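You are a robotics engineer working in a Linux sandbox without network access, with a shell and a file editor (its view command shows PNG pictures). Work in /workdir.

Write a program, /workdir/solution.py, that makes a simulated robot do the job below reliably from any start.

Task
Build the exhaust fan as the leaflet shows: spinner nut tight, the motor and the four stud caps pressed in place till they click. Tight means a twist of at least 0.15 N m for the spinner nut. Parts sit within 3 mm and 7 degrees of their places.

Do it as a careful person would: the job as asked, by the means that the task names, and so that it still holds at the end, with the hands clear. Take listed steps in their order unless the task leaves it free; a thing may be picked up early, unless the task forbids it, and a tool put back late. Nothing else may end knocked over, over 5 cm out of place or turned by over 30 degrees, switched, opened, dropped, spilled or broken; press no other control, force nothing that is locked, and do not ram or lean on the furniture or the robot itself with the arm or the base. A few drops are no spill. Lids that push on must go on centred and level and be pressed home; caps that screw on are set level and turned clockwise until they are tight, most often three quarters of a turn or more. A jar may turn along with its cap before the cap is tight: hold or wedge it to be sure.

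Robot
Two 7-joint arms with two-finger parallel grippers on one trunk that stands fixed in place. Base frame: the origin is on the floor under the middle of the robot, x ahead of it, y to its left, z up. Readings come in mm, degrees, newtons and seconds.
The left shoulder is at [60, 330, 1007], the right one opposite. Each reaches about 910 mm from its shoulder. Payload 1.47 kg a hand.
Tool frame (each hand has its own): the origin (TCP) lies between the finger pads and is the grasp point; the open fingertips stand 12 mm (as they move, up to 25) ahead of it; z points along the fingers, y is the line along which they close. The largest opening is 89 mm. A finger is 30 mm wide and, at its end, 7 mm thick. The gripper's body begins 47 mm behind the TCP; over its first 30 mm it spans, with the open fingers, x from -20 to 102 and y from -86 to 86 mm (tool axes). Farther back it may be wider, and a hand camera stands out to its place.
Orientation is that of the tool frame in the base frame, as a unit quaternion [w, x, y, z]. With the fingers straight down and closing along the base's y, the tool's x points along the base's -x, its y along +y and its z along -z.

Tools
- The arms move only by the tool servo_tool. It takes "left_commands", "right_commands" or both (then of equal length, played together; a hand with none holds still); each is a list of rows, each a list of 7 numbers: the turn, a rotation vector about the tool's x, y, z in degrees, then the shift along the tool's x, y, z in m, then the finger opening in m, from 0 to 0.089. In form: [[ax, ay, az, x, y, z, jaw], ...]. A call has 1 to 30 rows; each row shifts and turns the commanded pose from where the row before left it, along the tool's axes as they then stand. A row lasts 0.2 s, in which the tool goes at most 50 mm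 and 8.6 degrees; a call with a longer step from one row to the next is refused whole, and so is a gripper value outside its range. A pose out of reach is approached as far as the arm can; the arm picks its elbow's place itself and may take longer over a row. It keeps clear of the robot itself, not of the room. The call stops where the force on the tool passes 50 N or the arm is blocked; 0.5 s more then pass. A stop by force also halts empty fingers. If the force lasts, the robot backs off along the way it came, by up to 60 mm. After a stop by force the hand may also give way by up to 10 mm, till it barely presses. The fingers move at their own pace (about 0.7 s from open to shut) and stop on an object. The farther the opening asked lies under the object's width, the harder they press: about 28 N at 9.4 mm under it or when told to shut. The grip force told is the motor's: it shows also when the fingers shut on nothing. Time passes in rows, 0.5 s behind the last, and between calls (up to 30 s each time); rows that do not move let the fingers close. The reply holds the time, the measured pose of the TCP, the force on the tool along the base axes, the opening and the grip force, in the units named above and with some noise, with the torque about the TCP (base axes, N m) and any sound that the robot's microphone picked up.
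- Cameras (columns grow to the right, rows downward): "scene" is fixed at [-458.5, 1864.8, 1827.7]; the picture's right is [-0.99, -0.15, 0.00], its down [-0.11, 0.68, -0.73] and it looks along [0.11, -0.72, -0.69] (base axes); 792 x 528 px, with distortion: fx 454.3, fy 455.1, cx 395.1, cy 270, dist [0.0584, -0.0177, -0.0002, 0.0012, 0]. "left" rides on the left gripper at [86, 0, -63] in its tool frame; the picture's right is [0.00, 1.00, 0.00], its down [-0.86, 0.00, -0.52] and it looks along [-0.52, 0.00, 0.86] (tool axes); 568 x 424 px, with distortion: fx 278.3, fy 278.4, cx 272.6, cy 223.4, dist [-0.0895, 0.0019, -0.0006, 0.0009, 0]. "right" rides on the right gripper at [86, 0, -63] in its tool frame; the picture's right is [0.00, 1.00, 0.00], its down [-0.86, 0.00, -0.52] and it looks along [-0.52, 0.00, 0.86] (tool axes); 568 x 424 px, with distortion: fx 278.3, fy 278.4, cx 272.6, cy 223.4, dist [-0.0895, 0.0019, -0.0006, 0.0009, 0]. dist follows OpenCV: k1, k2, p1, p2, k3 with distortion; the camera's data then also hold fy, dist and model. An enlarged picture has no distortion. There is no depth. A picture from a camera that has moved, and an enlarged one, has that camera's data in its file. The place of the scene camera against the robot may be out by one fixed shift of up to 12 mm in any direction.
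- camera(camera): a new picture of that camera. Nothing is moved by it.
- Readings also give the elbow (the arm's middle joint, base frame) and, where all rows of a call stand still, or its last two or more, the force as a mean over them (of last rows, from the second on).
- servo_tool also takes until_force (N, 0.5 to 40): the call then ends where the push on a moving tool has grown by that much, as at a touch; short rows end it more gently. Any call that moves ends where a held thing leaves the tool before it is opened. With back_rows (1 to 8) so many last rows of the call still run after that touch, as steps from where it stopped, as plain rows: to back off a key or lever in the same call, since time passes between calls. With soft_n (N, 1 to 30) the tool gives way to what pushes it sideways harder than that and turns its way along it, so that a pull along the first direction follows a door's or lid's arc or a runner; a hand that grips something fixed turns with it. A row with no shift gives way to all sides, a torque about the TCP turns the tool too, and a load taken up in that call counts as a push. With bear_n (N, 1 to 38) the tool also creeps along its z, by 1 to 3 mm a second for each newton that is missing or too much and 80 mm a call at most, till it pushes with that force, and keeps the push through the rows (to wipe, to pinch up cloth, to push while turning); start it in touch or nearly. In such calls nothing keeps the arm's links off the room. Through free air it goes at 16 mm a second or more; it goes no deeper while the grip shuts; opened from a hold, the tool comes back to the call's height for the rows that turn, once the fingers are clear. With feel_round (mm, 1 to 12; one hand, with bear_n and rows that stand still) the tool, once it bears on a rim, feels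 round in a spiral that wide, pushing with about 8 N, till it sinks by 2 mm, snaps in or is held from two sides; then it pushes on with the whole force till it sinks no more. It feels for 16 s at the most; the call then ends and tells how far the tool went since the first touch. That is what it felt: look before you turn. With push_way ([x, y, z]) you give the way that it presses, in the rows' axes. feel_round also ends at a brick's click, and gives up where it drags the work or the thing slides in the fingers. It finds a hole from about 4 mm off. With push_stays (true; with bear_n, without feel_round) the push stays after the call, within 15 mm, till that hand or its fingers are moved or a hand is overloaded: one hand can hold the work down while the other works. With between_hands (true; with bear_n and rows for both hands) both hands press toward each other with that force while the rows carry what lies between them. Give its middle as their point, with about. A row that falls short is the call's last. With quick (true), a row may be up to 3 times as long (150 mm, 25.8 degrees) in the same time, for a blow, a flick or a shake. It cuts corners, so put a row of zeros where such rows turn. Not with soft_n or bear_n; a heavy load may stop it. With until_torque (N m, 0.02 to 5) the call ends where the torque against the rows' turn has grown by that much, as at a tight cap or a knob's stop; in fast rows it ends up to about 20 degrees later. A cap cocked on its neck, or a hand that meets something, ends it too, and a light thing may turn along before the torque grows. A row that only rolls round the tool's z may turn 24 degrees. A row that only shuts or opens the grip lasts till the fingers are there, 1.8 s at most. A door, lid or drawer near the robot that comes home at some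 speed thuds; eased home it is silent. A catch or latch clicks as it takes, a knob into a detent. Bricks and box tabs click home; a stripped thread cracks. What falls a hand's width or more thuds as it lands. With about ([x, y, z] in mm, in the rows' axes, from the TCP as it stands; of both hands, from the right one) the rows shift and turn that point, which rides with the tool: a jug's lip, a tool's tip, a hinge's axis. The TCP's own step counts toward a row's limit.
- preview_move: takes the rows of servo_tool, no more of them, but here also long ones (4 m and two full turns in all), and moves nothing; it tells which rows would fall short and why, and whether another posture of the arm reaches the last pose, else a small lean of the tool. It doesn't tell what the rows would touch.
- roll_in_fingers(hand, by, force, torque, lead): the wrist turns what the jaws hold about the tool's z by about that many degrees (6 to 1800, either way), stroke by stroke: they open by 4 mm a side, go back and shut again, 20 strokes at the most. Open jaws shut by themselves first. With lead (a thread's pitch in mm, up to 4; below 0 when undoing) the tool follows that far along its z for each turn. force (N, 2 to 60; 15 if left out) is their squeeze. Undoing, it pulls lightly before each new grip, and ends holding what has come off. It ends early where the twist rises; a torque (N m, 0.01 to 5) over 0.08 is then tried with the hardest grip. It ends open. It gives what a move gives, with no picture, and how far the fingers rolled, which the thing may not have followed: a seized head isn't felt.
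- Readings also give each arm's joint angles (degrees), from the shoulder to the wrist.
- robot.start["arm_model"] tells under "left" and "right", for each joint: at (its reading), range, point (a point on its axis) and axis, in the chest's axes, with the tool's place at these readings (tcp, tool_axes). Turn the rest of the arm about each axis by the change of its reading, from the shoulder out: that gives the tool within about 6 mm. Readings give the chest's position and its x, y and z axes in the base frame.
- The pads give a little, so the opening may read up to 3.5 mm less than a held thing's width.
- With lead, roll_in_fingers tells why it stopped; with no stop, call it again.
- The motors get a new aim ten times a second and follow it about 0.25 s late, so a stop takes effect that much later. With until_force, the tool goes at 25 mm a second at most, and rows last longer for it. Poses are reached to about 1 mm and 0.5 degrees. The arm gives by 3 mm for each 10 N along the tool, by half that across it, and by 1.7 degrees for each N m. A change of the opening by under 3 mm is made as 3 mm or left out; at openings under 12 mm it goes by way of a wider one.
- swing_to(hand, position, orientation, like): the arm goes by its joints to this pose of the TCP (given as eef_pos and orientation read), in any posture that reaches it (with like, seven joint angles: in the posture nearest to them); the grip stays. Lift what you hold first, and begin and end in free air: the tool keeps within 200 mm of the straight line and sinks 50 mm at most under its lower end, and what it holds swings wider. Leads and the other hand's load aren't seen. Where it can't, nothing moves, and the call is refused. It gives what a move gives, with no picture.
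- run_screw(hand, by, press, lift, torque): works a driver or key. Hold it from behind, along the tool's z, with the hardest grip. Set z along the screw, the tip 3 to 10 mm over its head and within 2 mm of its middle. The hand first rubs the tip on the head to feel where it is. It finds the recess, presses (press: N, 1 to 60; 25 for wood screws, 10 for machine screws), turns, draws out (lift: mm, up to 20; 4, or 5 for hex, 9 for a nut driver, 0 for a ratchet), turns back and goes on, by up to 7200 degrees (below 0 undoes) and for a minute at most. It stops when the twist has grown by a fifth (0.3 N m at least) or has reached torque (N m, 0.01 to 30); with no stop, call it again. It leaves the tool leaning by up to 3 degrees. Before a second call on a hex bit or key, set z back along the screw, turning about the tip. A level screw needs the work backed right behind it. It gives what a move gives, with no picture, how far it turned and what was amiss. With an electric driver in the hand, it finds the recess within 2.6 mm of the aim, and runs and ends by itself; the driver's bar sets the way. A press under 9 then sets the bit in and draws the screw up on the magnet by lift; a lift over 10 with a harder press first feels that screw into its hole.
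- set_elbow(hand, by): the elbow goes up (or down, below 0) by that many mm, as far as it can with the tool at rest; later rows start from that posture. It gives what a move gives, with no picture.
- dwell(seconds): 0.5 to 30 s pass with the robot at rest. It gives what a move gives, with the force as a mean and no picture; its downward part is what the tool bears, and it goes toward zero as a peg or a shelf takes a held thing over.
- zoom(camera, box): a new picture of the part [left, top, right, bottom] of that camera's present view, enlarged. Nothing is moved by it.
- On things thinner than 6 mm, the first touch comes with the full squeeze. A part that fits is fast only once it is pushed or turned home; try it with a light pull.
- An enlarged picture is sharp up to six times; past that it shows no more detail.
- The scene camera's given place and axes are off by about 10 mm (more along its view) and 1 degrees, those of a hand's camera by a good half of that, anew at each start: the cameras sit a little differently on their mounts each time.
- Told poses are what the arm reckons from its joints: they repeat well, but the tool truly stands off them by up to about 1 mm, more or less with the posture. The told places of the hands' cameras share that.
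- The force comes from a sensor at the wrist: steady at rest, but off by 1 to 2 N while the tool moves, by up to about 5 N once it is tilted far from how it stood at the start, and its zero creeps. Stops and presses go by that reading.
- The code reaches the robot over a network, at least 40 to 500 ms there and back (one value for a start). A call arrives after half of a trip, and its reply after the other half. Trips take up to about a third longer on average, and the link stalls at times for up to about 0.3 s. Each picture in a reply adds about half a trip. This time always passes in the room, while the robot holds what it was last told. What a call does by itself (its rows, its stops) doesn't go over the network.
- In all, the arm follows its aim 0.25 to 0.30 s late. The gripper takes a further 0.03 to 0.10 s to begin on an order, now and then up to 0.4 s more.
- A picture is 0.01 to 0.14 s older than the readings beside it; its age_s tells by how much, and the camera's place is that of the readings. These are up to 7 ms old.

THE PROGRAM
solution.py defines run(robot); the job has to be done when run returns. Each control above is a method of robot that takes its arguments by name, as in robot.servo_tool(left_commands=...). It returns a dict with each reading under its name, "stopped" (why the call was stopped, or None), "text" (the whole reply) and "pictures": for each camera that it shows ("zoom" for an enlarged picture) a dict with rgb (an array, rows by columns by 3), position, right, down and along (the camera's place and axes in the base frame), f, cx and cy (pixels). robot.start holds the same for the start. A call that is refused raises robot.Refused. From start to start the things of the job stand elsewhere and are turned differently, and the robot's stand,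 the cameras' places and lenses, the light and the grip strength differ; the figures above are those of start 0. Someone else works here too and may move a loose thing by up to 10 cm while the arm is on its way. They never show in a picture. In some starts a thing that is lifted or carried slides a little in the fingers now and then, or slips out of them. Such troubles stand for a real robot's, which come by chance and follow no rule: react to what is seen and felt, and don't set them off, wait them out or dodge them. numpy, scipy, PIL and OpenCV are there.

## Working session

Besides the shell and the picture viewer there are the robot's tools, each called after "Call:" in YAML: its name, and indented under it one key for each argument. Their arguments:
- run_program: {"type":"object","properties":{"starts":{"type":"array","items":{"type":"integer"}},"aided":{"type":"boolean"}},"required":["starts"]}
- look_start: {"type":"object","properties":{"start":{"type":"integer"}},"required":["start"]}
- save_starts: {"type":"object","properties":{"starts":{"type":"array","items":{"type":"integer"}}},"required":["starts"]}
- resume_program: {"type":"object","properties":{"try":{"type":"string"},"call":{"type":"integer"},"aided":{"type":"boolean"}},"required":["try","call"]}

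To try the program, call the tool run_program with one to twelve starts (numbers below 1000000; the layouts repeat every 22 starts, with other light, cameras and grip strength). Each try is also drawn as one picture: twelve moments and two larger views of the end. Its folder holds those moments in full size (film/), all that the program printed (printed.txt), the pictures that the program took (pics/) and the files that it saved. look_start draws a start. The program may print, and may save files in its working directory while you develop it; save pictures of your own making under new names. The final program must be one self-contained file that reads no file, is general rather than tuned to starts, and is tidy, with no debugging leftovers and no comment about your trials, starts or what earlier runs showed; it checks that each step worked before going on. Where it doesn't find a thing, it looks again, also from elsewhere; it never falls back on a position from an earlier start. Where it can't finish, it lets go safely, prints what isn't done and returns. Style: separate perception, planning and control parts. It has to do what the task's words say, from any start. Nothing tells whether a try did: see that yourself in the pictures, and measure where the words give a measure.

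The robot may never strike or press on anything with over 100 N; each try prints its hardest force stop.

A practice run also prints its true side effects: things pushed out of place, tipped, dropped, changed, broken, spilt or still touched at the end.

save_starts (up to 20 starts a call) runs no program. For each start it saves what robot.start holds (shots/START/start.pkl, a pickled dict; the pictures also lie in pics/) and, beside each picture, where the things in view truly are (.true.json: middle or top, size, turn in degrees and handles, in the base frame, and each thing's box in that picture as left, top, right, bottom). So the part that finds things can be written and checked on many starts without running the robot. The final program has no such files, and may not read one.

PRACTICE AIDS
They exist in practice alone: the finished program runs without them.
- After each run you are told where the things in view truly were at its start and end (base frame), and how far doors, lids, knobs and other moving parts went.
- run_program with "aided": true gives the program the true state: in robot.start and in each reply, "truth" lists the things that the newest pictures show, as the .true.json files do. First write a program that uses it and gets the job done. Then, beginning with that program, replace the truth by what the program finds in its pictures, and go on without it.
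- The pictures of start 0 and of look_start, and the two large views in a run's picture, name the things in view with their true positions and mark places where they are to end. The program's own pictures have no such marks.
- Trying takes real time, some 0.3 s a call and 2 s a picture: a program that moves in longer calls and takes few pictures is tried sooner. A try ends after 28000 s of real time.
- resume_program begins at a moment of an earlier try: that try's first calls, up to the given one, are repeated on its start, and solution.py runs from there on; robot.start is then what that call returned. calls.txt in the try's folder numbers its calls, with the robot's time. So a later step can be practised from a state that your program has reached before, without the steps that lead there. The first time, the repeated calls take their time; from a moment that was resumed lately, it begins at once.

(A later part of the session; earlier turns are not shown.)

```bash
cd /workdir && cat src/25_parts.py src/30_fit.py
```

```text
def finger_shape():
    """One finger, with its origin in the middle of the gripping face's tip."""
    upright = pose(axes=rotation([-90, 0, 0]))

    def slab(half_width, corner, tip, length, inner, outer):
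        faces = [(half_width, length / 2, inner), (half_width, length / 2, outer)]
        return boxed(faces, corner).placed(pose([0, 0, tip - length / 2]) @ upright)

    return Shape([slab(14.6, 2.9, -1.05, 37.3, 0, 2), slab(15.8, 3.2, -0.2, 39.4, 2, 6.9),
                  slab(7.8, 5.0, -8.35, 45, 6.9, 13.85)], 0.7, dark=True,
                 blanks=[slab(15, 0, -39, 60, 3, 26), slab(12, 0, -50, 50, 26, 45)])


RING_RADIUS = 78.7


def frame_shape():
    open_ends = dict(bottom=False, top=False)
    lofts = [boxed([(96, 96, 1), (98, 98, 1), (98, 98, 26), (81, 81, 26)], 10, **open_ends),
             turned([(79.5, 43.75), (77.2, 43.75), (77.2, 0.5)], 48, **open_ends),
             boxed([(29.95, 29.95, 4), (29.95, 29.95, 12), (27.8, 27.8, 12), (26.3, 26.3, 10.3), (26.3, 26.3, 4)],
                   bottom=False)]
    for turn in (0, 90, 180, 270):
        lofts.append(turned([(3, 26), (3, 36.6), (0.8, 39)], 16).placed(pose(yaw=turn) @ pose([77, 77, 0])))
        lofts.append(boxed([(24, 7.95, 0.5), (24, 7.95, 3.55)]).placed(pose(yaw=turn) @ pose([54, 0, 0])))
    return Shape(lofts, 1.5, blanks=[turned([(80.2, 26), (80.2, 43.6), (79.5, 43.6)], 24, **open_ends)])


def motor_shape():
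    return Shape([boxed([(26, 26, 0), (26, 26, 18.5), (24.5, 24.5, 20)]),
                  turned([(22, 20), (22, 22.5), (20.5, 24)]), turned([(6, 24), (6, 25)], 16),
                  turned([(2.95, 25), (2.95, 55), (2, 56)], 16)], 0.8)


def hub_shape():
    tabs = [boxed([(4, 1.72, 4), (4, 1.72, 15.15), (2.93, 0.63, 16.3)]).placed(pose(yaw=turn) @ pose([20, 0, 0]))
            for turn in range(0, 360, 72)]
    return Shape([turned([(28, 0.6), (28, 4)], 48),
                  turned([(8, 4), (8, 22), (3.25, 22), (3.25, 4)], 24, top=False), *tabs], 0.6)


def vane_shape():
    high = np.array([(7, 5, 13.8), (13.75, 7.9, 15.45), (25.65, 17.85, 17.85), (39.9, 25, 18),
                     (48.15, 23, 17.25), (52.15, 15.05, 14.7), (54, 7.1, 12.2)])
    low = high * [1, -1, -1] + UP * 19.8
    return Shape([boxed([(4.17, 1.89, 0), (7.5, 5.3, 0), (7.5, 5.3, 18), (4.17, 1.89, 18), (4.17, 1.89, 0)],
                        bottom=False, top=False),
                  Loft([[a, b, b - UP * 1.75, a - UP * 1.75] for a, b in zip(high, low)], bottom=False)], 0.6)


def nut_shape():
    return Shape([turned([(24, 0.1), (24, 3.55)], 48), turned([(13.65, 3.55), (13.65, 15.9), (11.6, 18)])],
                 0.7, dark=True)


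def knob_lofts():
    return [turned([(19, 47), (19, 49)]), turned([(14, 49), (14, 61.8), (12, 64)])]


def guard_shape():
    lofts = knob_lofts()
    for turn in (45, 135, 225, 315):
        lofts.append(boxed([(17.15, 8.4, 0), (17.15, 8.4, 0.8)], 4.7).placed(pose(yaw=turn) @ pose([100.9, 0, 0])))
        lofts.append(turned([(3.62, 0.82), (3.6, 0.82), (3.6, 0.81)], 20, bottom=False, top=False)
                     .placed(pose(yaw=turn) @ pose([108.9, 0, 0])))
    return Shape(lofts, 0.8, blanks=[turned([(86, 0), (86, 24), (81.5, 46.5), (19, 46.5)], 24, bottom=False)])


def cap_shape():
    return Shape([turned([(8, 0), (8, 13), (6, 15)])], 0.4, dark=True)


@dataclass(frozen=True)
class Grip:
    """A way to hold a part, in the part's frame."""

    width: float
    floor: float                # the height of the fingers' lowest point
    turns: tuple = (0,)         # headings of the tool
    centre: float = 0.0         # where the fingertips stand along the part's x
    steepest: int = 40          # the most that the fingers may be tilted
    flaw: float = 0.0           # how much less sure it is than the part's best grip


@dataclass(frozen=True, eq=False)
class Kind:
    name: str
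    shape: Shape
    colour: tuple
    symmetry: int               # the turn after which it looks the same; 0 if it is round
    grips: tuple = ()
    fallen: tuple = ()          # rotation vectors from upright to the other ways it can lie
    rest: tuple = (np.eye(4),)  # how it settles on bare table, from upright

    @property
    def height(self):
        return self.shape.corners[:, 2].max()

    @property
    def alike(self):
        """Turns about its axis that change nothing."""
        return [pose(yaw=turn) for turn in range(0, 360, self.symmetry or 15)]


# Colours are ranges of warmth against the table's.
BLUE, GREY, CREAM, WOOD, ORANGE = (-1.3, -0.67), (-0.67, -0.36), (-0.4, -0.15), (-0.17, 0.2), (0.25, 3.0)

FINGER = finger_shape()
KNOB = Shape(knob_lofts())
FRAME = Kind("frame", frame_shape(), CREAM, 90)
MOTOR = Kind("motor", motor_shape(), GREY, 90, (Grip(52, 3), Grip(52, 8, flaw=0.5)), ((90, 0, 0), (122, 0, 0)))
HUB = Kind("hub", hub_shape(), GREY, 72,
           (Grip(44.4, 5.5, (90, 270), 1.8, 10), Grip(46.7, 5.5, (0, 180), 5.8, flaw=0.7)),
           ((180, 0, 0), (-89, 124, 0), (104, 35, 0)))
VANE = Kind("vane", vane_shape(), ORANGE, 360,
            tuple(Grip(10.6, floor, (0, 180), centre, flaw=floor / 8 - (centre + 9.5) / 3)
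                  for floor in (3, 11) for centre in (-9.5, -13, -16.5)),
            ((-17.7, 11.5, 0), (83, -35, 0)),
            (pose([7.5, 5.3, 0], axes=rotation([-17.7, 11.5, 0])) @ pose([-7.5, -5.3, 0]),))
NUT = Kind("spinner nut", nut_shape(), GREY, 0, (Grip(27, 5),), ((180, 0, 0), (134, 0, 0)))
GUARD = Kind("guard", guard_shape(), ORANGE, 90, (Grip(28, 50.5, (-30, -15, 0, 15, 30), steepest=30),))
CAP = Kind("stud cap", cap_shape(), GREY, 0,
           tuple(Grip(16, 2.5, centre=centre, flaw=centre / 20) for centre in (0, 5, 9)), ((180, 0, 0), (90, 0, 0)))


@dataclass(frozen=True, eq=False)
class Socket:
    """Where a part goes on its host; heights count from the part's final place."""

    name: str
    kind: Kind
    host: Kind
    place: np.ndarray
    entry: float                # where the part first meets its host
    caught: float               # under which it can no longer miss its way
    release: float              # where the fingers let go
    steepest: int               # the most that the fingers may be tilted there
    thumb: Grip = None          # where the fingertips press the part home
    fastening: str = None       # "click" or "screw"


SOCKETS = [
    Socket("motor", MOTOR, FRAME, pose(UP * 4), 8, 5, 1.2, 10, Grip(16, 24, steepest=10), "click"),
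    Socket("hub", HUB, MOTOR, pose(UP * 25), 31, 24, 0, 10, Grip(9, 22, steepest=0)),
    *(Socket(f"vane {k + 1}", VANE, HUB, pose(yaw=72 * k) @ pose([20, 0, 4]), 12.3, 10, 8, 0,
             Grip(0, 18, (0, 180), 4, 0)) for k in range(5)),
    Socket("spinner nut", NUT, HUB, pose(UP * 21), 10, 8, 3, 0, fastening="screw"),
    Socket("guard", GUARD, FRAME, pose(UP * 26), 18, 8, 0, 30, Grip(0, 64, steepest=20)),
    *(Socket(f"stud cap {k + 1}", CAP, FRAME, pose(yaw=90 * k) @ pose([77, 77, 27.5]), 11.5, 10, 7, 40,
             Grip(0, 15, steepest=35), "click") for k in range(4)),
]


# ======================================================================================
# Perception: fitting shapes to pictures
# ======================================================================================

EDGE_FLOOR = 3.0
TRUSTED_POINTS = 60
SWELL = 0.06
FINE_REACHES, WIDE_REACHES = (8, 5, 3, 2.5), (14, 10, 7, 5, 3, 2.5)
MOUNT_SLACK = np.array([8, 8, 8, 0.7, 0.7, 0.7])


class View:
    """An undistorted picture of a hand camera."""

    BINS = 8

    def __init__(self, picture, mount, gap):
        self.rgb = picture["rgb"]
        self.f = picture["f"]
        self.centre = np.array([picture["cx"], picture["cy"]])
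        axes = Rotation.from_matrix(np.c_[picture["right"], picture["down"], picture["along"]])
        self.told = pose(picture["position"], axes=axes.as_matrix())
        self.mount = mount
        self.tool = self.told @ inverse(CAMERA_IN_TOOL)
        self.fingers = [Body(FINGER, self.tool @ pose(yaw=side) @ pose([0, gap / 2, tip_reach(gap)]))
                        for side in (0, 180)]
        self.size = np.array(self.rgb.shape[1::-1])
        self.image = cv2.GaussianBlur(np.float32(self.rgb), (0, 0), 0.8)
        self._maps = {}

    @property
    def camera(self):
        return self.told @ self.mount.error

    def project(self, points):
        local = carry(inverse(self.camera), points)
        return self.f * local[..., :2] / np.maximum(local[..., 2:], 1.0) + self.centre

    def sight(self, pixels):
        slopes = (np.asarray(pixels, float) - self.centre) / self.f
        return np.concatenate([slopes, np.ones(slopes.shape[:-1] + (1,))], axis=-1) @ self.camera[:3, :3].T

    def on_level(self, pixels, z):
        """Where the sight lines through pixels meet the level z."""
        eye, sight = self.camera[:3, 3], self.sight(pixels)
        return eye + sight * (z - eye[2]) / np.minimum(sight[..., 2:], -1e-3)

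    def scale_at(self, point):
        """Pixels per millimetre at a point."""
        return self.f / max(carry(inverse(self.camera), point)[2], 1.0)

    def inside(self, pixels, margin=3):
        return np.all((pixels >= margin) & (pixels <= self.size - 1 - margin), axis=-1)

    def may_hide(self, body, points):
        corners = body.corners
        near, far = self.project(corners), self.project(points)
        apart = (near.min(axis=0) > far.max(axis=0)).any() or (near.max(axis=0) < far.min(axis=0)).any()
        return not apart and corners[:, 2].max() > points[:, 2].min()

    def cover(self, bodies):
        """The pixels that bodies take up."""
        mask = np.zeros(self.size[::-1], np.uint8)
        for body in bodies:
            corners = self.project(carry(body.pose, body.shape.triangles))
            for triangle in np.int32(np.clip(corners, -4000, 4000) * 8):
                cv2.fillConvexPoly(mask, triangle, 1, shift=3)
        return mask

    @cached_property
    def warmth(self):
        """The log of red over blue, which shadows hardly change."""
        return np.log((self.image[..., 0] + 4) / (self.image[..., 2] + 4))

    def shows(self, colour):
        """The pixels of a colour, given as a range of warmth against the table's."""
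        low, high = np.add(colour, self.mount.wood_warmth)
        return (self.warmth > low) & (self.warmth < high)

    def sample(self, image, pixels):
        u, v = np.clip(np.round(pixels), 0, self.size - 1).astype(int).T
        return image[v, u]

    def edge_maps(self, shrink):
        """How clearly an edge runs through each pixel, for each direction of its normal."""
        if shrink not in self._maps:
            image = cv2.resize(self.image, None, fx=1 / shrink, fy=1 / shrink, interpolation=cv2.INTER_AREA)
            dx, dy = (cv2.Sobel(image, cv2.CV_32F, *order, scale=1 / 8) for order in ((1, 0), (0, 1)))
            xx, xy, yy = (dx * dx).mean(axis=2), (dx * dy).mean(axis=2), (dy * dy).mean(axis=2)
            strength = np.sqrt(xx + yy)
            floor = max(1.5, 3.0 * float(np.median(strength)))
            clear = strength ** 2 / (strength ** 2 + floor ** 2)
            maps = []
            for angle in np.arange(self.BINS) * 2 * np.pi / self.BINS:
                along = ((xx - yy) * np.cos(angle) + 2 * xy * np.sin(angle)) / (xx + yy + 1e-6)
                agree = clear * np.clip(along, 0, 1) ** 2
                maps.append(cv2.GaussianBlur(np.float32(agree), (0, 0), 0.7))
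            self._maps[shrink] = np.array(maps)
        return self._maps[shrink]

    def profiles(self, pixels, normals, reach):
        """The colour change along each normal, at half-pixel steps out to `reach`; it counts more in the dark."""
        steps = np.arange(-reach - 0.5, reach + 0.6, 0.5)
        tangents = normals @ [[0, 1], [-1, 0]]
        lines = 0
        for side in (-1.5, 0.0, 1.5):
            at = np.float32((pixels + side * tangents)[:, None] + normals[:, None] * steps[:, None])
            lines = lines + cv2.remap(self.image, at[..., 0], at[..., 1], cv2.INTER_LINEAR,
                                      borderMode=cv2.BORDER_REPLICATE) / 3
        gain = np.sqrt(150 / np.clip(lines.mean(axis=(1, 2)) + 10, 30, 150))
        return steps[1:-1], np.sqrt(((lines[:, 2:] - lines[:, :-2]) ** 2).mean(axis=2)) * gain[:, None]


class Mount:
    """How a camera truly sits on its hand, against the place that the robot tells, and its colour cast."""

    def __init__(self):
        self.error = np.eye(4)
        self.wood_warmth = None


class Body:
    """A shape at a pose. `slack` is how far it may be from there: three shifts, then three turns.

    The slack's axes are those of the base, turned about the vertical by `heading`.
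    """

    def __init__(self, shape, place, slack=None, heading=0.0):
        self.shape, self.pose, self.prior = shape, place, place
        self.support = 0.0
        self.stiffness = None
        if slack is not None:
            axes = np.kron(np.eye(2), rotation(UP * heading))
            self.stiffness = axes @ np.diag(np.power(slack, -2.0)) @ axes.T

    @property
    def corners(self):
        return carry(self.pose, self.shape.corners)


class Outline:
    """The edge points of a body that show in a view; of a dark body, a rough outline holds only the silhouette."""

    def __init__(self, view, body, others=(), rough=False):
        self.view, self.body = view, body
        place, eye = body.pose, view.camera[:3, 3]
        index = body.shape.shown(carry(inverse(place), eye))
        points = carry(place, body.shape.points[index])
        keep = view.inside(view.project(points))
        index, points = index[keep], points[keep]
        for other in {id(b): b for b in (body, *others, *view.fingers)}.values():
            if len(points) and view.may_hide(other, points):
                back = inverse(other.pose)
                keep = ~other.shape.hides(carry(back, eye), carry(back, points))
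                index, points = index[keep], points[keep]
        self.index = index
        self.update()
        if rough and body.shape.dark and len(index):
            cover = view.cover([body])
            sides = [view.sample(cover, self.pixels + reach * self.normals) for reach in (-2.5, 2.5)]
            self.index = index[sides[0] != sides[1]]
            self.update()

    def update(self):
        place, shape = self.body.pose, self.body.shape
        self.points = carry(place, shape.points[self.index])
        self.pixels = self.view.project(self.points)
        run = self.view.project(self.points + 0.1 * shape.tangents[self.index] @ place[:3, :3].T) - self.pixels
        self.normals = unit(run) @ [[0, 1], [-1, 0]]

    def match(self, reach):
        """Offsets along the normals to the nearest clear edges of the picture, with weights."""
        steps, change = self.view.profiles(self.pixels, self.normals, reach)
        middle = change[:, 1:-1]
        peaks = (middle >= change[:, :-2]) & (middle > change[:, 2:])
        clear = middle ** 2 / (middle ** 2 + EDGE_FLOOR ** 2)
        merit = peaks * clear * middle ** 0.25 * np.exp(-2 * (steps[1:-1] / reach) ** 2)
        best, rows = merit.argmax(axis=1), np.arange(len(merit))
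        low, top, high = (change[rows, best + k] for k in range(3))
        fine = 0.25 * (high - low) / np.maximum(2 * top - low - high, 1e-6)
        return steps[best + 1] + np.clip(fine, -0.3, 0.3), (clear * peaks)[rows, best]

    def pull(self):
        """How far each point's pixel goes along its normal for a shift of the point in space."""
        camera = self.view.camera
        local = carry(inverse(camera), self.points)
        slope = np.c_[self.normals, -(self.normals * local[:, :2]).sum(axis=1) / local[:, 2]]
        return (slope * self.view.f / local[:, 2:]) @ camera[:3, :3].T

    def swell(self):
        """How far each pixel goes along its normal when blur and glare make the body look larger."""
        outward = unit(self.pixels - self.pixels.mean(axis=0))
        return (outward * self.normals).sum(axis=1) * SWELL * self.view.scale_at(self.points.mean(axis=0))


def nudged(place, step):
    return pose(place[:3, 3] + step[:3], axes=rotation(step[3:]) @ place[:3, :3])


def departure(place, start):
    return np.r_[place[:3, 3] - start[:3, 3], rotation_vector(place[:3, :3] @ start[:3, :3].T)]


def refine(sights, reaches=FINE_REACHES, mount=None):
    """Moves the bodies with slack (and the camera's mount) till their edges lie on those of the pictures.

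    `sights` holds (view, bodies to fit, bodies that may hide them).
    """
    bodies = list({id(b): b for _, fitted, _ in sights for b in fitted}.values())
    free = [b for b in bodies if b.stiffness is not None]
    column = {id(b): 6 * i for i, b in enumerate(free)}
    stiffness = block_diag(*[b.stiffness for b in free], *([np.diag(MOUNT_SLACK ** -2.0)] if mount else []))
    for reach in reaches:
        outlines = [Outline(view, body, [b for b in (*fitted, *hiding) if b is not body], rough=reach > 3)
                    for view, fitted, hiding in sights for body in fitted]
        outlines = [o for o in outlines if len(o.index) > 5]
        for _ in range(3):
            off = [departure(b.pose, b.prior) for b in free]
            off = np.concatenate(off + ([departure(mount.error, np.eye(4))] if mount else []))
            normal, target = stiffness.copy(), -stiffness @ off
            tally = {id(b): np.zeros(2) for b in bodies}
            for outline in outlines:
                outline.update()
                view, body = outline.view, outline.body
                offsets, clear = outline.match(reach)
                tally[id(body)] += (clear * (np.abs(offsets) < 1.5)).sum(), len(clear)
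                weights = clear / (1 + (offsets / (0.3 * reach)) ** 2) ** 2
                weights *= min(1.0, TRUSTED_POINTS / len(weights))
                pull, rows = outline.pull(), np.zeros((len(offsets), len(off)))
                if id(body) in column:
                    arm, at = outline.points - body.pose[:3, 3], column[id(body)]
                    rows[:, at:at + 6] = np.c_[pull, np.radians(np.cross(arm, pull))]
                if mount:
                    arm, axes = outline.points - view.camera[:3, 3], view.told[:3, :3]
                    rows[:, -6:] = -np.c_[pull @ axes, np.radians(np.cross(arm, pull) @ axes)]
                swell = outline.swell()
                shared = rows.T @ (weights * swell) / (weights @ swell ** 2 + 1)
                normal += rows.T @ (rows * weights[:, None]) - np.outer(shared, rows.T @ (weights * swell))
                target += rows.T @ (weights * offsets) - shared * (weights * swell @ offsets)
            step = np.linalg.solve(normal, target)
            for body in free:
                body.pose = nudged(body.pose, step[column[id(body)]:][:6])
            if mount:
                mount.error = nudged(mount.error, step[-6:])
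    for body in bodies:
        found, total = tally[id(body)]
        body.support = found / max(total, 20)


def best_shift(outlines, radius, shrink):
    """The shift in the picture, within `radius` pixels, that puts outlines on the most edges."""
    span = int(np.ceil(radius / shrink))
    padded = np.pad(outlines[0].view.edge_maps(shrink), ((0, 0), (span, span + 1), (span, span + 1)))
    pixels, normals = np.vstack([o.pixels for o in outlines]), np.vstack([o.normals for o in outlines])
    every = max(1, len(pixels) // 300)
    cells = np.round((pixels[::every] + 0.5) / shrink - 0.5).astype(int)
    bins = np.round(np.arctan2(normals[::every, 1], normals[::every, 0]) / np.pi * View.BINS).astype(int)
    score = np.zeros((2 * span + 1,) * 2, np.float32)
    for (u, v), k in zip(cells, bins % View.BINS):
        score += padded[k, v:v + 2 * span + 1, u:u + 2 * span + 1]
    grid = np.arange(-span, span + 1)
    score *= grid[:, None] ** 2 + grid ** 2 <= span ** 2
    v, u = np.unravel_index(score.argmax(), score.shape)
    return score[v, u] / max(len(cells), 20), np.array([u - span, v - span]) * float(shrink)


def slid(view, place, middle, shift):
    """A pose slid along the level so that its point `middle` moves by `shift` in the picture."""
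    return shifted(place, view.on_level(view.project(middle) + shift, middle[2]) - middle)


def best_match(view, bodies, radius, hiding=(), tries=3, reaches=FINE_REACHES):
    """Slides each body up to `radius` onto the picture's edges, refines the most promising and gives the best."""
    for body in bodies:
        centre = body.corners.mean(axis=0)
        scale = view.scale_at(centre)
        outline = Outline(view, body, hiding, rough=True)
        if len(outline.index) > 15:
            body.support, shift = best_shift([outline], radius * scale, int(np.clip(round(scale / 2), 1, 4)))
            body.pose = slid(view, body.pose, centre, shift)
    promising = sorted(bodies, key=lambda body: -body.support)[:tries]
    for body in promising:
        refine([(view, [body], hiding)], reaches)
    return max(promising, key=lambda body: body.support)


def register(view, body, radius, variants=(np.eye(4),), hiding=()):
    """Fits a body that may lie up to `radius` from its pose, starting from each variant of that pose."""
    centre = body.shape.corners.mean(axis=0)
    guesses = [copy(body) for _ in variants]
    for guess, variant in zip(guesses, variants):
        guess.pose = body.pose @ pose(centre) @ variant @ pose(-centre)
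    return best_match(view, guesses, radius, hiding)


def variations(turns=(0,), lifts=(0,), pitches=(0,), axis=(0, 1, 0)):
    return [pose(UP * lift, axes=rotation(np.multiply(axis, pitch)) @ rotation(UP * turn))
            for turn in turns for lift in lifts for pitch in pitches]


def calibrate(views):
    """Finds the camera's mount from pictures of the fingers; tells whether they then fit."""
    view, mount = views[0], views[0].mount
    guesses = []
    for depth in np.arange(-27, 28, 3):
        mount.error = pose(UP * depth)
        scale = view.scale_at(carry(view.tool, UP * 10))
        score, shift = best_shift([Outline(view, finger, rough=True) for finger in view.fingers], 20 * scale, 2)
        guesses.append((score, pose([*(-shift / scale), depth])))
    results = []
    for _, mount.error in sorted(guesses, key=lambda guess: -guess[0])[:4]:
        refine([(v, v.fingers, []) for v in views], WIDE_REACHES, mount)
        results.append((np.mean([finger.support for v in views for finger in v.fingers]), mount.error))
    support, mount.error = max(results, key=lambda result: result[0])
    return support > 0.5
```

```bash
cd /workdir && cat src/35_scene.py src/40_survey.py
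```

```text
# ======================================================================================
# Perception: what is known of the scene, and close looks at it
# ======================================================================================

GOOD_FIT = 0.5
USUAL_TABLE = 740.0         # where the first look expects the table's top, which is then measured


class Setback(Exception):
    """Something is not as expected; the job takes stock and goes on from what it then sees."""


class Chart:
    """Where bare table and trays were seen."""

    STEP = 4.0
    TRAY_FLOOR, TRAY_RIM = 4.0, 14.0
    CELLS = np.stack(np.meshgrid(np.arange(360, 960, STEP), np.arange(-640, 780, STEP), indexing="ij"), axis=-1)

    def __init__(self):
        self.bare, self.blue = np.zeros((2, *self.CELLS.shape[:2]), np.uint8)
        self.trays = []

    def add(self, view, table):
        clear = cv2.dilate(view.cover(view.fingers), np.ones((9, 9))) == 0
        for seen, colour, z in ((self.bare, WOOD, table), (self.blue, BLUE, table + 10)):
            pixels = view.project(np.insert(self.CELLS.reshape(-1, 2), 2, z, axis=1))
            found = view.sample(view.shows(colour) & clear, pixels) & view.inside(pixels)
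            seen |= cv2.medianBlur(np.uint8(found).reshape(seen.shape), 3)
        count, labels = cv2.connectedComponents(self.blue)
        patches = [self.CELLS[labels == label] for label in range(1, count)]
        self.trays = [cv2.boxPoints(cv2.minAreaRect(np.float32(patch))) for patch in patches if len(patch) > 700]

    def rims(self, table):
        sides = [np.linspace(a, b, 110) for tray in self.trays for a, b in zip(tray, np.roll(tray, 1, axis=0))]
        return np.insert(np.vstack([np.zeros((0, 2)), *sides]), 2, table + self.TRAY_RIM, axis=1)

    def floor_at(self, point):
        spot = float(point[0]), float(point[1])
        return self.TRAY_FLOOR * any(cv2.pointPolygonTest(tray, spot, False) > 0 for tray in self.trays)

    def on_table(self, point):
        top = cv2.morphologyEx(self.bare | self.blue, cv2.MORPH_OPEN, np.ones((11, 11)))
        outline = cv2.convexHull(np.float32(self.CELLS[top > 0])) if top.any() else None
        return outline is not None and cv2.pointPolygonTest(outline, (float(point[0]), float(point[1])), False) > 0

    def free_spots(self):
        """Rows of x, y and the radius of bare table around them."""
        room = cv2.distanceTransform(np.pad(self.bare, 1), cv2.DIST_L2, 5)[1:-1, 1:-1] * self.STEP
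        return np.c_[self.CELLS[room > 0], room[room > 0]]


class Part:
    """A part that lies loose or, once it has a socket, rides on its host; `local` is its pose there."""

    def __init__(self, kind, place):
        self.kind, self.shape = kind, kind.shape
        self.host = self.socket = None
        self.local = place
        self.checked = False        # seen in its place
        self.fast = False           # clicked or tight
        self.efforts = 0            # how often it was pressed or turned
        self.faulty = False         # given up on

    @property
    def pose(self):
        return self.local if self.host is None else self.host.pose @ self.local

    @property
    def position(self):
        return self.pose[:3, 3]

    @property
    def corners(self):
        return carry(self.pose, self.shape.corners)

    def come_loose(self, place):
        self.host, self.socket, self.local = None, None, place
        self.checked = self.fast = self.faulty = False
        self.efforts = 0


class Scene:
    def __init__(self):
        self.parts = []
        self.table = USUAL_TABLE
        self.chart = Chart()

    @property
    def frame(self):
        return self.first(FRAME)

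    def first(self, kind):
        return next((part for part in self.parts if part.kind is kind), None)

    def occupant(self, socket):
        return next((part for part in self.parts if part.socket is socket), None)

    def loose(self, kind):
        return [part for part in self.parts if part.kind is kind and part.socket is None]

    def fitted(self, kind):
        return [part for part in self.parts if part.kind is kind and part.socket]

    def missing(self):
        """The kinds of which not all parts are known."""
        needed = [socket.kind for socket in SOCKETS]
        return [kind for kind in dict.fromkeys(needed)
                if sum(part.kind is kind for part in self.parts) < needed.count(kind)]

    def forget_loose(self):
        self.parts = [part for part in self.parts if part.kind is FRAME or part.socket]
        self.chart = Chart()

    def note(self, part, body):
        """Takes over where a part was seen. The fan moves as a whole, and only the hub turns in it."""
        if body.support < GOOD_FIT:
            raise Setback(f"the {part.kind.name} is not seen where it should be")
        if part.host is None and part.kind is not FRAME:
            part.local = body.pose
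            return
        if part.kind in (FRAME, HUB):
            part.local = part.local @ pose(yaw=yaw_of(body.pose) - yaw_of(part.pose))
        self.frame.local = shifted(self.frame.local, (body.pose[:3, 3] - part.position) * [1, 1, part.kind is FRAME])
        self.table = self.frame.position[2]

    def others(self, *left_out):
        return [part for part in self.parts if part not in left_out]

    def obstacles(self, *left_out):
        return np.vstack([self.chart.rims(self.table),
                          *(carry(part.pose, part.shape.cloud) for part in self.others(*left_out))])

    def landing(self, view, pixel, height):
        """Where a point seen at a pixel lies if it is `height` over whatever is under it."""
        obstacles = self.obstacles()
        for z in np.arange(self.table + 90, self.table - 1, -2.0):
            point = view.on_level(pixel, z + height)
            ground = nearby(obstacles, point, 5)[:, 2].max(initial=self.table + self.chart.floor_at(point))
            if z <= ground + 1:
                break
        return view.on_level(pixel, ground + height if z > ground - 3 else z + height)


def sight_frame(hand, frame, hiding):
    body = Body(frame.shape, frame.pose, (8, 8, 3, 0.3, 0.3, 5))
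    return register(hand.look(body.corners, 10), body, 8, variations((-4, -2, 0, 2, 4)), hiding)


def sight_standing(hand, part, hiding, radius):
    """Fits a part that stands upright within `radius` of its known pose."""
    body = Body(part.shape, part.pose, (radius, radius, 3, 1.5, 1.5, 8))
    view = hand.look(body.corners, 0.7 * radius)
    turns = (-6, -3, 0, 3, 6) if part.kind.symmetry else (0,)
    return register(view, body, radius, variations(turns, (-5, -2.5, 0, 2.5, 5)), hiding)


def sight_closely(hand, part, hiding):
    body = Body(part.shape, part.pose, (1.5, 1.5, 0.5, 1, 1, 2))
    return register(hand.look(body.corners, 4), body, 2, hiding=hiding)


def sight_held(hand, part, hold):
    """Fits the part in the fingers, where it may have slid down and tipped."""
    corners = carry(hand.pose @ inverse(hold), part.shape.corners)
    view = hand.look(np.vstack([corners, corners - UP * 8]), 3)
    place = view.tool @ inverse(hold)
    body = Body(part.shape, place, (1.0, 0.5, 4, 1.5, 4, 1.5), heading_of(view.tool))
    return register(view, body, 3, variations(lifts=(-10, -7.5, -5, -2.5, 0), pitches=(-6, 0, 6), axis=hold[:3, 1]))


def turn_of_vanes(view, scene):
    """How far the hub has turned from its known pose, by where its vanes show."""
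    hub, vanes = scene.first(HUB), scene.fitted(VANE)
    clear = view.cover([*scene.loose(VANE), *scene.loose(NUT), *view.fingers]) == 0
    points = np.vstack([carry(vane.local, VANE.shape.cloud) for vane in vanes])
    orange, turns, shares = view.shows(ORANGE), np.arange(-36, 36, 0.5), []
    for turn in turns:
        pixels = view.project(carry(hub.pose @ pose(yaw=turn), points))
        seen = view.inside(pixels) & view.sample(clear, pixels)
        shares.append(view.sample(orange, pixels)[seen].sum() / (seen.sum() + 5))
    return turns[np.convolve(shares, np.hanning(13), "same").argmax()]


def fit_host(view, host, scene):
    """Fits a part of the fan that takes another; the hub may have turned and tipped on its shaft."""
    tip, twist, turns = 0.3, 1.5, (0,)
    if host.kind is HUB:
        tip, twist, turns = 1.5, 10, range(-32, 37, 4)
        if scene.fitted(VANE):
            host.local = host.local @ pose(yaw=turn_of_vanes(view, scene))
            twist, turns = (6, range(-8, 9, 4)) if len(scene.fitted(VANE)) < 5 else (0.1, (0,))
    body = Body(host.shape, host.pose, (3, 3, 0.7, tip, tip, twist))
    return register(view, body, 5, variations(turns, (-1.5, 0, 1.5)), scene.others(host))


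def fit_seated(view, part, hiding):
    """Fits a part that is somewhere on its way into its socket."""
    body = Body(part.shape, part.pose, (1, 1, 6, 4, 4, 5))
    lifts, droops = np.arange(0, part.socket.entry, 2.5), (0, 5) if part.kind is VANE else (0,)
    return register(view, body, 2, variations(lifts=lifts, pitches=droops), hiding)


# ======================================================================================
# Perception: finding things from above
# ======================================================================================

FACING = -90.0              # of a part's alike sides, the one nearest to this yaw counts as its front
FARTHEST = 880.0            # how far from a shoulder things are looked for


def in_reach(points):
    away = [np.hypot(*np.moveaxis(points[..., :2] - shoulder[:2], -1, 0)) for shoulder in SHOULDERS.values()]
    return np.min(away, axis=0) < FARTHEST


def measure_wood(view, table):
    """Sets the camera's colour cast from the commonest warmth, which is the table's."""
    pixels = np.moveaxis(np.indices(view.size[::-1])[::-1], 0, -1)
    counts, edges = np.histogram(view.warmth[in_reach(view.on_level(pixels, table))], np.arange(-0.5, 1.5, 0.02))
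    view.mount.wood_warmth = edges[np.convolve(counts, np.ones(5), "same").argmax()] + 0.01


def facing(kind, place, yaw=FACING):
    if lean_of(place) > 45:
        return place
    return min((place @ turn for turn in kind.alike), key=lambda p: abs(wrap(yaw_of(p) - yaw)))


def search_frame(view, table):
    """The best fit of the frame anywhere in a wide view."""
    middle = view.on_level(view.centre, table)
    guesses = [Body(FRAME.shape, pose(middle + UP * lift, yaw), (200, 200, 10, 0.5, 0.5, 10))
               for yaw in range(0, 90, 5) for lift in (-10, 0, 10)]
    return best_match(view, guesses, 220, tries=4)


def emblem(kind):
    """What shows of a part in its colour."""
    return KNOB if kind is GUARD else kind.shape


def may_be(kind, area):
    """Whether a patch of an area (mm2) can be a part of a kind."""
    size = np.prod(np.ptp(emblem(kind).corners[:, :2], axis=0))
    return size / 5 < area < size * 2 + 400


def unexplained(view, colour, scene, radius):
    """Areas and places of the patches of a colour, near the view's middle, that no known part accounts for."""
    middle = view.on_level(view.centre, scene.table)
    scale = view.scale_at(middle)
    known = [Body(emblem(part.kind), part.pose) if part.socket else part
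             for part in scene.others(scene.frame) if part.kind.colour is colour or not part.socket]
    disc = cv2.getStructuringElement(cv2.MORPH_ELLIPSE, (2 * int(3.5 * scale) + 1,) * 2)
    mask = np.uint8(view.shows(colour)) & ~cv2.dilate(view.cover([*known, *view.fingers]), disc)
    _, _, stats, pixels = cv2.connectedComponentsWithStats(cv2.morphologyEx(mask, cv2.MORPH_OPEN, disc))
    patches = [(area / scale ** 2, view.on_level(pixel, scene.table + 15))
               for area, pixel in zip(stats[1:, 4], pixels[1:])]
    return [(area, point) for area, point in sorted(patches, key=lambda patch: -patch[0])
            if flat_distance(point, middle) < radius and in_reach(point) and scene.chart.on_table(point)]


def stances(kind):
    """The ways a part can stand or lie, each about the middle of what shows from above, with that middle's height."""
    for fall in ((0, 0, 0), *kind.fallen):
        lying = pose(axes=rotation(fall)) @ pose(-emblem(kind).cloud.mean(axis=0))
        yield lying, -carry(lying, kind.shape.corners)[:, 2].min()


def fit_stance(view, kind, lying, middle):
    """Fits a part that lies in a given way somewhere near a point, first in coarse turns, then in fine ones."""
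    period = 360 if 0 < lean_of(lying) < 180 else kind.symmetry or 1
    radius, turns = 6 + np.ptp(emblem(kind).corners[:, 0]) / 5, range(0, period, 12)
    for tries in (1, 2):
        guesses = [Body(kind.shape, pose(middle, turn) @ lying, (15, 15, 3, 3, 3, 15)) for turn in turns]
        body = best_match(view, guesses, radius, tries=tries, reaches=WIDE_REACHES)
        if period == 1:
            break
        turns = yaw_of(body.pose @ inverse(lying)) + np.arange(-9, 10, 1.5)
    return body


def colour_share(view, kind, body):
    """How much of a body's pixels have its colour."""
    cover = cv2.erode(view.cover([Body(emblem(kind), body.pose)]), np.ones((5, 5))) > 0
    cover &= view.cover(view.fingers) == 0
    return (view.shows(kind.colour) & cover).sum() / max(cover.sum(), 50)


def identify(view, pixel, kinds, scene):
    """The part that fits best around a pixel, or None."""
    best, found = GOOD_FIT, None
    for kind in kinds:
        for number, (lying, height) in enumerate(stances(kind)):
            body = fit_stance(view, kind, lying, scene.landing(view, pixel, height))
            merit = body.support * min(1.0, colour_share(view, kind, body) / 0.85) ** 2 * (0.92 if number else 1)
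            if merit > best:
                best, found = merit, Part(kind, facing(kind, body.pose))
    return found
```

```bash
cd /workdir && cat src/50_plan.py src/60_control.py
```

```text
# ======================================================================================
# Planning
# ======================================================================================

EASY_STRETCH, FULL_STRETCH = 612.0, 634.0
FULL_ROLL = 145.0
UPRIGHT_REACH = 692.0       # how far from the left shoulder the fan's axis may be
FINGER_PLAY = 12.0          # how much wider than a part the fingers open


def wrist_roll(side, tool):
    """How far the wrist has to roll from the middle of its range."""
    return wrap(heading_of(tool) - bearing(tool[:3, 3] - SHOULDERS[side]))


def stretch(side, tool):
    """The distance from shoulder to wrist that a tool pose asks for."""
    x, y, z = carry(inverse(tool), SHOULDERS[side])
    return np.hypot(np.hypot(x, y) - 76, z + 247)


def viewpoint(point, distance, heading, tilt):
    """The tool pose from which the camera looks straight at a point."""
    axes = attitude(heading, tilt)
    return pose(point - axes @ carry(CAMERA_IN_TOOL, UP * distance), axes=axes)


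def fingertip_pose(grip, turn, tilt, ahead):
    """The tool's pose in the part's frame, with the middle of the fingertips `ahead` of the grip's centre."""
    tip = pose([grip.centre, 0, grip.floor + FINGER_HALF_WIDTH * np.sin(np.radians(tilt))], axes=attitude(turn, tilt))
    return shifted(tip, ahead * direction(turn)) @ pose(-UP * tip_reach(grip.width))


def grasp_pose(grip, turn, tilt):
    return fingertip_pose(grip, turn, tilt, 4 * np.sin(np.radians(tilt)))


def thumb_pose(thumb, turn, tilt):
    """Tilted fingers press with their lowest corner."""
    return fingertip_pose(thumb, turn, tilt, FINGER_HALF_WIDTH * np.cos(np.radians(tilt)) if tilt else 0.0)


def clearance(tool, shut, opened, points):
    """How far points stay from the gripper while its fingers go between two openings."""
    if not len(points):
        return np.inf
    x, y, z = carry(inverse(tool), points).T
    side, back = np.abs(y), z - max(tip_reach(shut), tip_reach(opened))
    gaps = [np.maximum.reduce([np.abs(x) - half_width, shut / 2 - side, side - opened / 2 - thickness, back + start])
            for half_width, thickness, start in ((FINGER_HALF_WIDTH, 7, 0), (7.8, 14, 8), (16, 30, 38))]
    gaps += [np.maximum.reduce([x - 110, rear - x, side - 86, z + start]) for rear, start in ((-20, 47), (-55, 77))]
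    return float(np.min(gaps))


def reach_cost(side, tool):
    length, roll = stretch(side, shifted(tool, UP * 20)), abs(wrist_roll(side, tool))
    if length > FULL_STRETCH or roll > FULL_ROLL:
        return np.inf
    return max(0.0, length - EASY_STRETCH) / 12 + (roll / 110) ** 2


def pose_cost(side, tool, width, obstacles):
    """How awkward it is to work the fingers at a tool pose; infinite where it can't be done."""
    cost = reach_cost(side, tool)
    if np.isfinite(cost):
        room = clearance(tool, width, width + FINGER_PLAY, obstacles)
        cost = cost + max(0.0, 4 - room) / 2 if room > 0.2 else np.inf
    return cost


@dataclass(frozen=True)
class Transfer:
    """How one hand takes a part to a goal; `hold` is the tool's pose in the part's frame."""

    cost: float
    grip: Grip = None
    hold: np.ndarray = None
    goal: np.ndarray = None


@lru_cache(maxsize=None)
def holds_of(kind):
    """The grips, tool poses and costs that don't meet the part itself."""
    holds = []
    for grip in kind.grips:
        for turn, tilt in product(grip.turns, range(0, grip.steepest + 1, 5)):
            hold = grasp_pose(grip, turn, tilt)
            if clearance(hold, grip.width + 2, grip.width + FINGER_PLAY, kind.shape.cloud) > 0.5:
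                holds.append((grip, hold, grip.flaw + tilt / 15))
    return holds


def hold_costs(side, kind, place, obstacles):
    """The cost of each hold (rows) from each of the part's alike sides (columns) at a place."""
    obstacles = nearby(obstacles, place[:3, 3], 190)
    bottom = carry(place, kind.shape.corners)[:, 2].min()
    ground = np.array(list(product(range(-40, 41, 4), range(-40, 41, 4), [0]))) + [*place[:2, 3], bottom - 1]
    obstacles = np.vstack([obstacles[obstacles[:, 2] > bottom], ground])
    return np.array([[pose_cost(side, place @ turn @ hold, grip.width, obstacles) for turn in kind.alike]
                     for grip, hold, _ in holds_of(kind)])


def best_transfer(kind, taking, leaving, goal):
    """The cheapest hold for both ends. A part that isn't round rather keeps the way it faces."""
    turned_over = 3.0 * (kind.symmetry > 0) * (1 - np.eye(len(kind.alike)))
    own = np.array([cost for _, _, cost in holds_of(kind)])
    costs = own[:, None, None] + taking[:, :, None] + leaving[:, None, :] + turned_over
    index, first, last = np.unravel_index(costs.argmin(), costs.shape)
    grip, hold, _ = holds_of(kind)[index]
    return Transfer(costs.min(), grip, kind.alike[first] @ hold, goal @ kind.alike[last] @ inverse(kind.alike[first]))


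def socket_pose(scene, socket):
    return scene.first(socket.host).pose @ socket.place


def parking_places(scene, kind, obstacles):
    """Poses on bare table in easy reach of both hands, where a part can stand with room for the fingers."""
    centre = kind.shape.corners.mean(axis=0) * [1, 1, 0]
    radius = np.hypot(*(kind.shape.corners - centre)[:, :2].T).max()
    spots = scene.chart.free_spots()
    spots = spots[spots[:, 2] > 0.75 * radius]
    if not len(spots):
        return []
    away = np.max([np.hypot(*(spots[:, :2] - shoulder[:2]).T) for shoulder in SHOULDERS.values()], axis=0)
    merit = np.minimum(spots[:, 2], radius + 15) - np.maximum(away - 650, 0) / 2 - away / 50
    for spot in spots[np.argsort(-merit)]:
        if not len(nearby(obstacles, spot, radius + 8)):
            return [pose([*spot[:2], scene.table], yaw) @ pose(-centre)
                    for yaw in (range(-180, 180, 30) if kind.symmetry else (0,))]
    return []


def plan_route(scene, part, socket):
    """The hand that takes the part next, and how: the left to its socket, or the right to a parking place."""
    kind, obstacles, start = part.kind, scene.obstacles(part), settled(part.pose)
    goal = socket_pose(scene, socket)
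    leaving = hold_costs("left", kind, shifted(goal, UP * socket.release), obstacles)
    leaving[[180 - lean_of(hold) > socket.steepest + 1 for _, hold, _ in holds_of(kind)]] = np.inf
    direct = best_transfer(kind, hold_costs("left", kind, start, obstacles), leaving, goal)
    options = [(direct.cost, "left", direct)]
    if direct.cost > 5:
        taking = hold_costs("right", kind, start, obstacles)
        for place in parking_places(scene, kind, obstacles):
            fetch = best_transfer(kind, taking, hold_costs("right", kind, place, obstacles), place)
            if np.isfinite(fetch.cost):
                parked = hold_costs("left", kind, fetch.goal @ kind.rest[0], obstacles)
                onward = best_transfer(kind, parked, leaving, goal)
                options.append((fetch.cost + onward.cost + 2, "right", fetch))
    cost, side, transfer = min(options, key=lambda option: option[0])
    return (side, transfer) if np.isfinite(cost) else None


def choose_part(scene, socket):
    """The nearest loose part that can be brought to a socket, with its route."""
    parts = sorted(scene.loose(socket.kind), key=lambda part: flat_distance(part.position, SHOULDERS["left"]))
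    for part in parts:
        route = plan_route(scene, part, socket)
        if route:
            return part, *route
    raise Setback(f"no way to take the {socket.kind.name}" if parts else f"no loose {socket.kind.name} is seen")


def plan_thumb(scene, part):
    """The tool pose at which the fingertips touch a fitted part from above."""
    thumb, obstacles = part.socket.thumb, nearby(scene.obstacles(part), part.position, 190)
    options = []
    for turn, heading, tilt in product(part.kind.alike, thumb.turns, range(0, thumb.steepest + 1, 5)):
        tool = level(part.pose) @ turn @ thumb_pose(thumb, heading, tilt)
        room = clearance(shifted(tool, UP * 2), thumb.width, thumb.width, obstacles)
        options.append((reach_cost("left", tool) + tilt / 10 + (0 if room > 0.5 else 100), tool))
    return min(options, key=lambda option: option[0])[1]


def travel_level(start, target, hanging, radius, obstacles):
    """The lowest height at which the TCP may cross, with `hanging` mm below it out to `radius`."""
    way = (target - start)[:2]
    share = np.clip((obstacles[:, :2] - start[:2]) @ way / max(way @ way, 1e-6), 0, 1)
    aside = np.hypot(*(obstacles[:, :2] - start[:2] - share[:, None] * way).T)
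    return max(obstacles[aside < radius + 12, 2].max(initial=0) + hanging + 12,
               obstacles[aside < 160, 2].max(initial=0))


def peek_offset(kind, tool):
    """A step aside after which the held part no longer hides its socket from the camera."""
    if kind in (GUARD, CAP):
        return np.zeros(3)
    across = direction(heading_of(tool) + 90)
    inward = -np.sign(across @ (tool[:3, 3] - SHOULDERS["left"]))
    return inward * across * 38 if kind is VANE else -direction(heading_of(tool)) * 30


def socket_surroundings(host, socket):
    if socket.kind is CAP:
        return carry(host.pose @ socket.place, oblong(35, 35, 0))
    return carry(host.pose, oblong(42, 42, 8)) if socket.kind is MOTOR else host.corners


def inspection_pose(point):
    heading = bearing(point - SHOULDERS["left"])
    poses = [viewpoint(point, 170, heading, tilt) for tilt in range(0, 50, 5)]
    return next((tool for tool in poses if stretch("left", tool) < FULL_STRETCH - 6), poses[-1])


def plan_drag(scene):
    """The tool pose on the frame's ring and the shift that bring the fan within the left hand's upright reach."""
    frame = scene.frame
    toward = (SHOULDERS["left"] - frame.position) * [1, 1, 0]
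    away = np.linalg.norm(toward)
    if away <= UPRIGHT_REACH:
        return None
    wanted = np.clip(away - 40, UPRIGHT_REACH - 14, UPRIGHT_REACH - 2)
    fan = [part for part in scene.parts if part is frame or part.socket]
    others = cKDTree(scene.obstacles(*fan)[:, :2])
    outline = carry(frame.pose, frame.shape.cloud)[:, :2]
    options = []
    for swerve in range(-40, 41, 5):
        way = direction(bearing(toward) + swerve)
        ahead = toward @ way
        length = ahead - np.sqrt(ahead ** 2 - away ** 2 + wanted ** 2)
        room = min(others.query(outline + way[:2] * length * share)[0].min() for share in (0.5, 1))
        options.append((length + 2 * max(0.0, 8 - room), way, length))
    _, way, length = min(options, key=lambda option: option[0])
    tool = pose(frame.position + way * RING_RADIUS + UP * 57, axes=attitude(bearing(-way) + 90))
    return tool, way * length


# ======================================================================================
# Control: one hand and its camera
# ======================================================================================

FINEST_SCALE = 9.0          # pixels per millimetre


class Hand:
    """An arm, its gripper and its camera. Its poses are in the frame of its own pictures."""

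    def __init__(self, robot, side):
        self.robot, self.side = robot, side
        self.reply = robot.start
        self.lens = robot.start["pictures"][side]
        self.mount = Mount()
        self.offset = np.zeros(3)
        self.aim = None                     # what the next rows count from, if not the measured pose
        self.clicks = 0
        self.opening = min(self.gap, FULL_OPENING)
        self.roll_sign = np.sign(robot.start["arm_model"][side]["axis"][6][2])
        self.rest = pose([660, 1.08 * SHOULDERS[side][1], 960], axes=attitude(0, 20))

    def reading(self, name):
        return np.array(self.reply[f"{self.side}_{name}"], float)

    @property
    def pose(self):
        axes = Rotation.from_quat(np.roll(self.reading("orientation"), -1)).as_matrix()
        return pose(self.reading("eef_pos") + self.offset, axes=axes)

    @property
    def position(self):
        return self.pose[:3, 3]

    @property
    def gap(self):
        return float(self.reading("finger_gap"))

    @property
    def roll(self):
        """The wrist's roll, not wrapped."""
        joint = self.roll_sign * self.reading("joint angles")[6]
        return joint + wrap(wrist_roll(self.side, self.pose) - joint)

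    def rows_to(self, target, step, keep_roll):
        """Rows along a straight line, turning the way that keeps the wrist inside its range."""
        start = self.pose if self.aim is None else self.aim
        turn = wrap(heading_of(target) - heading_of(start))
        if not keep_roll:
            turn += 360 * round((wrist_roll(self.side, target) - self.roll - turn) / 360)
        lean = rotation_vector(start[:3, :3].T @ rotation(-UP * turn) @ target[:3, :3])
        way = target[:3, 3] - start[:3, 3]
        count = int(np.ceil(max(np.linalg.norm(way) / step, (abs(turn) + np.linalg.norm(lean)) / 8, 1)))
        stations = [pose(start[:3, 3] + way * s, axes=rotation(UP * turn * s) @ start[:3, :3] @ rotation(lean * s))
                    for s in np.linspace(0, 1, count + 1)]
        steps = [inverse(a) @ b for a, b in zip(stations, stations[1:])]
        return [self.row(s[:3, 3], rotation_vector(s)) for s in steps]

    def row(self, shift=(0, 0, 0), turn=(0, 0, 0)):
        return [float(value) for value in (*turn, *np.divide(shift, 1000), self.opening / 1000)]

    def play(self, rows, **options):
        """Plays rows; tells whether they ran to their end."""
        for first in range(0, len(rows), 30):
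            self.reply = self.robot.servo_tool(**{f"{self.side}_commands": rows[first:first + 30]}, **options)
            self.clicks += any(line.startswith("heard") and ("snap" in line or "click" in line)
                               for line in self.reply["text"].splitlines())
            if self.reply["stopped"]:
                self.aim = None
                return False
        return True

    def move(self, target, step=40.0, opening=None, keep_roll=False, guard=None):
        """Goes to a pose; with `guard` (N), no farther than to a touch of that force.

        A small miss is half jitter, so the next move makes up for only half of it.
        """
        if opening is not None:
            self.opening = min(opening, FULL_OPENING)
        if not self.play(self.rows_to(target, step, keep_roll), **({"until_force": guard} if guard else {})):
            return False
        miss = departure(self.pose, target)
        distance = np.linalg.norm(miss[:3])
        self.aim = nudged(target, miss / 2) if distance < 1 else target if guard else None
        return distance < 2.5

    def go(self, target, step=40.0, opening=None, keep_roll=False):
        """A move through free air that has to arrive."""
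        self.move(target, step, opening, keep_roll)
        if self.reply["stopped"] or np.linalg.norm(self.position - target[:3, 3]) > 10:
            raise Setback(f"the {self.side} hand did not get there: {self.reply['stopped'] or 'out of reach'}")

    def swing_to_rest(self):
        """Goes to the rest in the posture with the elbow straight up, where it stays off the furniture."""
        x, y, z = self.position
        if abs(y) > abs(SHOULDERS[self.side][1]):
            self.move(pose([max(x, 400), 0.75 * SHOULDERS[self.side][1], z], axes=self.pose[:3, :3]), keep_roll=True)
        self.aim = None
        orientation = np.roll(Rotation.from_matrix(self.rest[:3, :3]).as_quat(), 1)
        try:
            self.reply = self.robot.swing_to(hand=self.side, position=self.rest[:3, 3].tolist(),
                                             orientation=orientation.tolist(), like=ELBOW_UP)
        except self.robot.Refused:
            self.move(pose(self.rest[:3, 3], axes=self.pose[:3, :3]), keep_roll=True)
            self.move(self.rest)
            self.reply = self.robot.set_elbow(hand=self.side, by=100)

    def lift(self, height, step=10.0):
        return self.move(shifted(self.pose, UP * height), step, keep_roll=True)

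    def press(self, force):
        """Presses straight down with a force and lets up again.

        The arm gives way about its shoulder, so the aim swings about the shoulder too.
        """
        start, shoulder = self.pose, SHOULDERS[self.side]
        outward = start[:3, 3] - shoulder
        axis = unit(np.cross(UP, outward))

        def aim(depth):
            turn = rotation(axis * np.degrees(depth / np.linalg.norm(outward)))
            return pose(shoulder, axes=turn) @ pose(-shoulder) @ start

        stages = [(10 + 1.4 * force, {"until_force": min(force, 40)})]
        if force > 40:
            stages.insert(0, (3 + force - 40, {}))
        for depth, options in stages:
            if not self.play(self.rows_to(aim(depth), 2.4, True), **options):
                break
            self.aim = aim(depth)

    def screw_down(self, torque, pitch):
        """Turns what the fingers hold onto its thread; tells whether the twist rose to the torque."""
        self.play([self.row()] * 3, bear_n=3)
        self.play([self.row(turn=(0, 0, 10))] * 9, bear_n=4, until_torque=0.1)
        self.play([self.row()] * 3, bear_n=1)
        for _ in range(5):
            self.reply = self.robot.roll_in_fingers(hand=self.side, by=720, force=20, torque=torque, lead=pitch)
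            self.aim, self.opening = None, self.gap
            if self.reply["stopped"] or "stopped" in self.reply["text"]:
                return "torque asked" in self.reply["text"]
        return False

    def ease(self):
        """Takes the aim back to where the tool stands, so that the arm no longer pushes."""
        if self.aim is not None and np.linalg.norm(self.aim[:3, 3] - self.position) > 1:
            self.move(self.pose, step=5, keep_roll=True)

    def grip(self, opening):
        self.opening = min(opening, FULL_OPENING)
        self.play([self.row()])
        return self.gap

    def look(self, points=None, margin=0.0):
        """An enlarged picture that covers the points with a margin (mm), or the camera's whole field."""
        size = np.array(self.lens["rgb"].shape[1::-1])
        low, high = np.zeros(2), size
        if points is not None:
            local = carry(inverse(self.pose @ CAMERA_IN_TOOL @ self.mount.error), points)
            local[:, 2] = np.maximum(local[:, 2], 20.0)
            slopes = np.clip(local[:, :2] / local[:, 2:], -1.3, 1.3)
            slopes *= 1 + self.lens.get("dist", [0])[0] * (slopes ** 2).sum(axis=1, keepdims=True)
            pixels = self.lens["f"] * slopes + [self.lens["cx"], self.lens["cy"]]
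            ends = np.clip([pixels.min(axis=0), pixels.max(axis=0)], 0, size)
            half = (ends[1] - ends[0]) / 2 + margin * self.lens["f"] / local[:, 2].mean()
            zoom = min(6.0, FINEST_SCALE * local[:, 2].mean() / self.lens["f"])
            half = size * np.clip((half / size).max(), 0.5 / zoom, 0.5)
            middle = np.clip(ends.mean(axis=0), half, size - half)
            low, high = middle - half, middle + half
        reply = self.robot.zoom(camera=self.side, box=[int(round(edge)) for edge in (*low, *high)])
        view = View(reply["pictures"]["zoom"], self.mount, self.gap)
        self.offset = view.tool[:3, 3] - self.reading("eef_pos")
        return view
```

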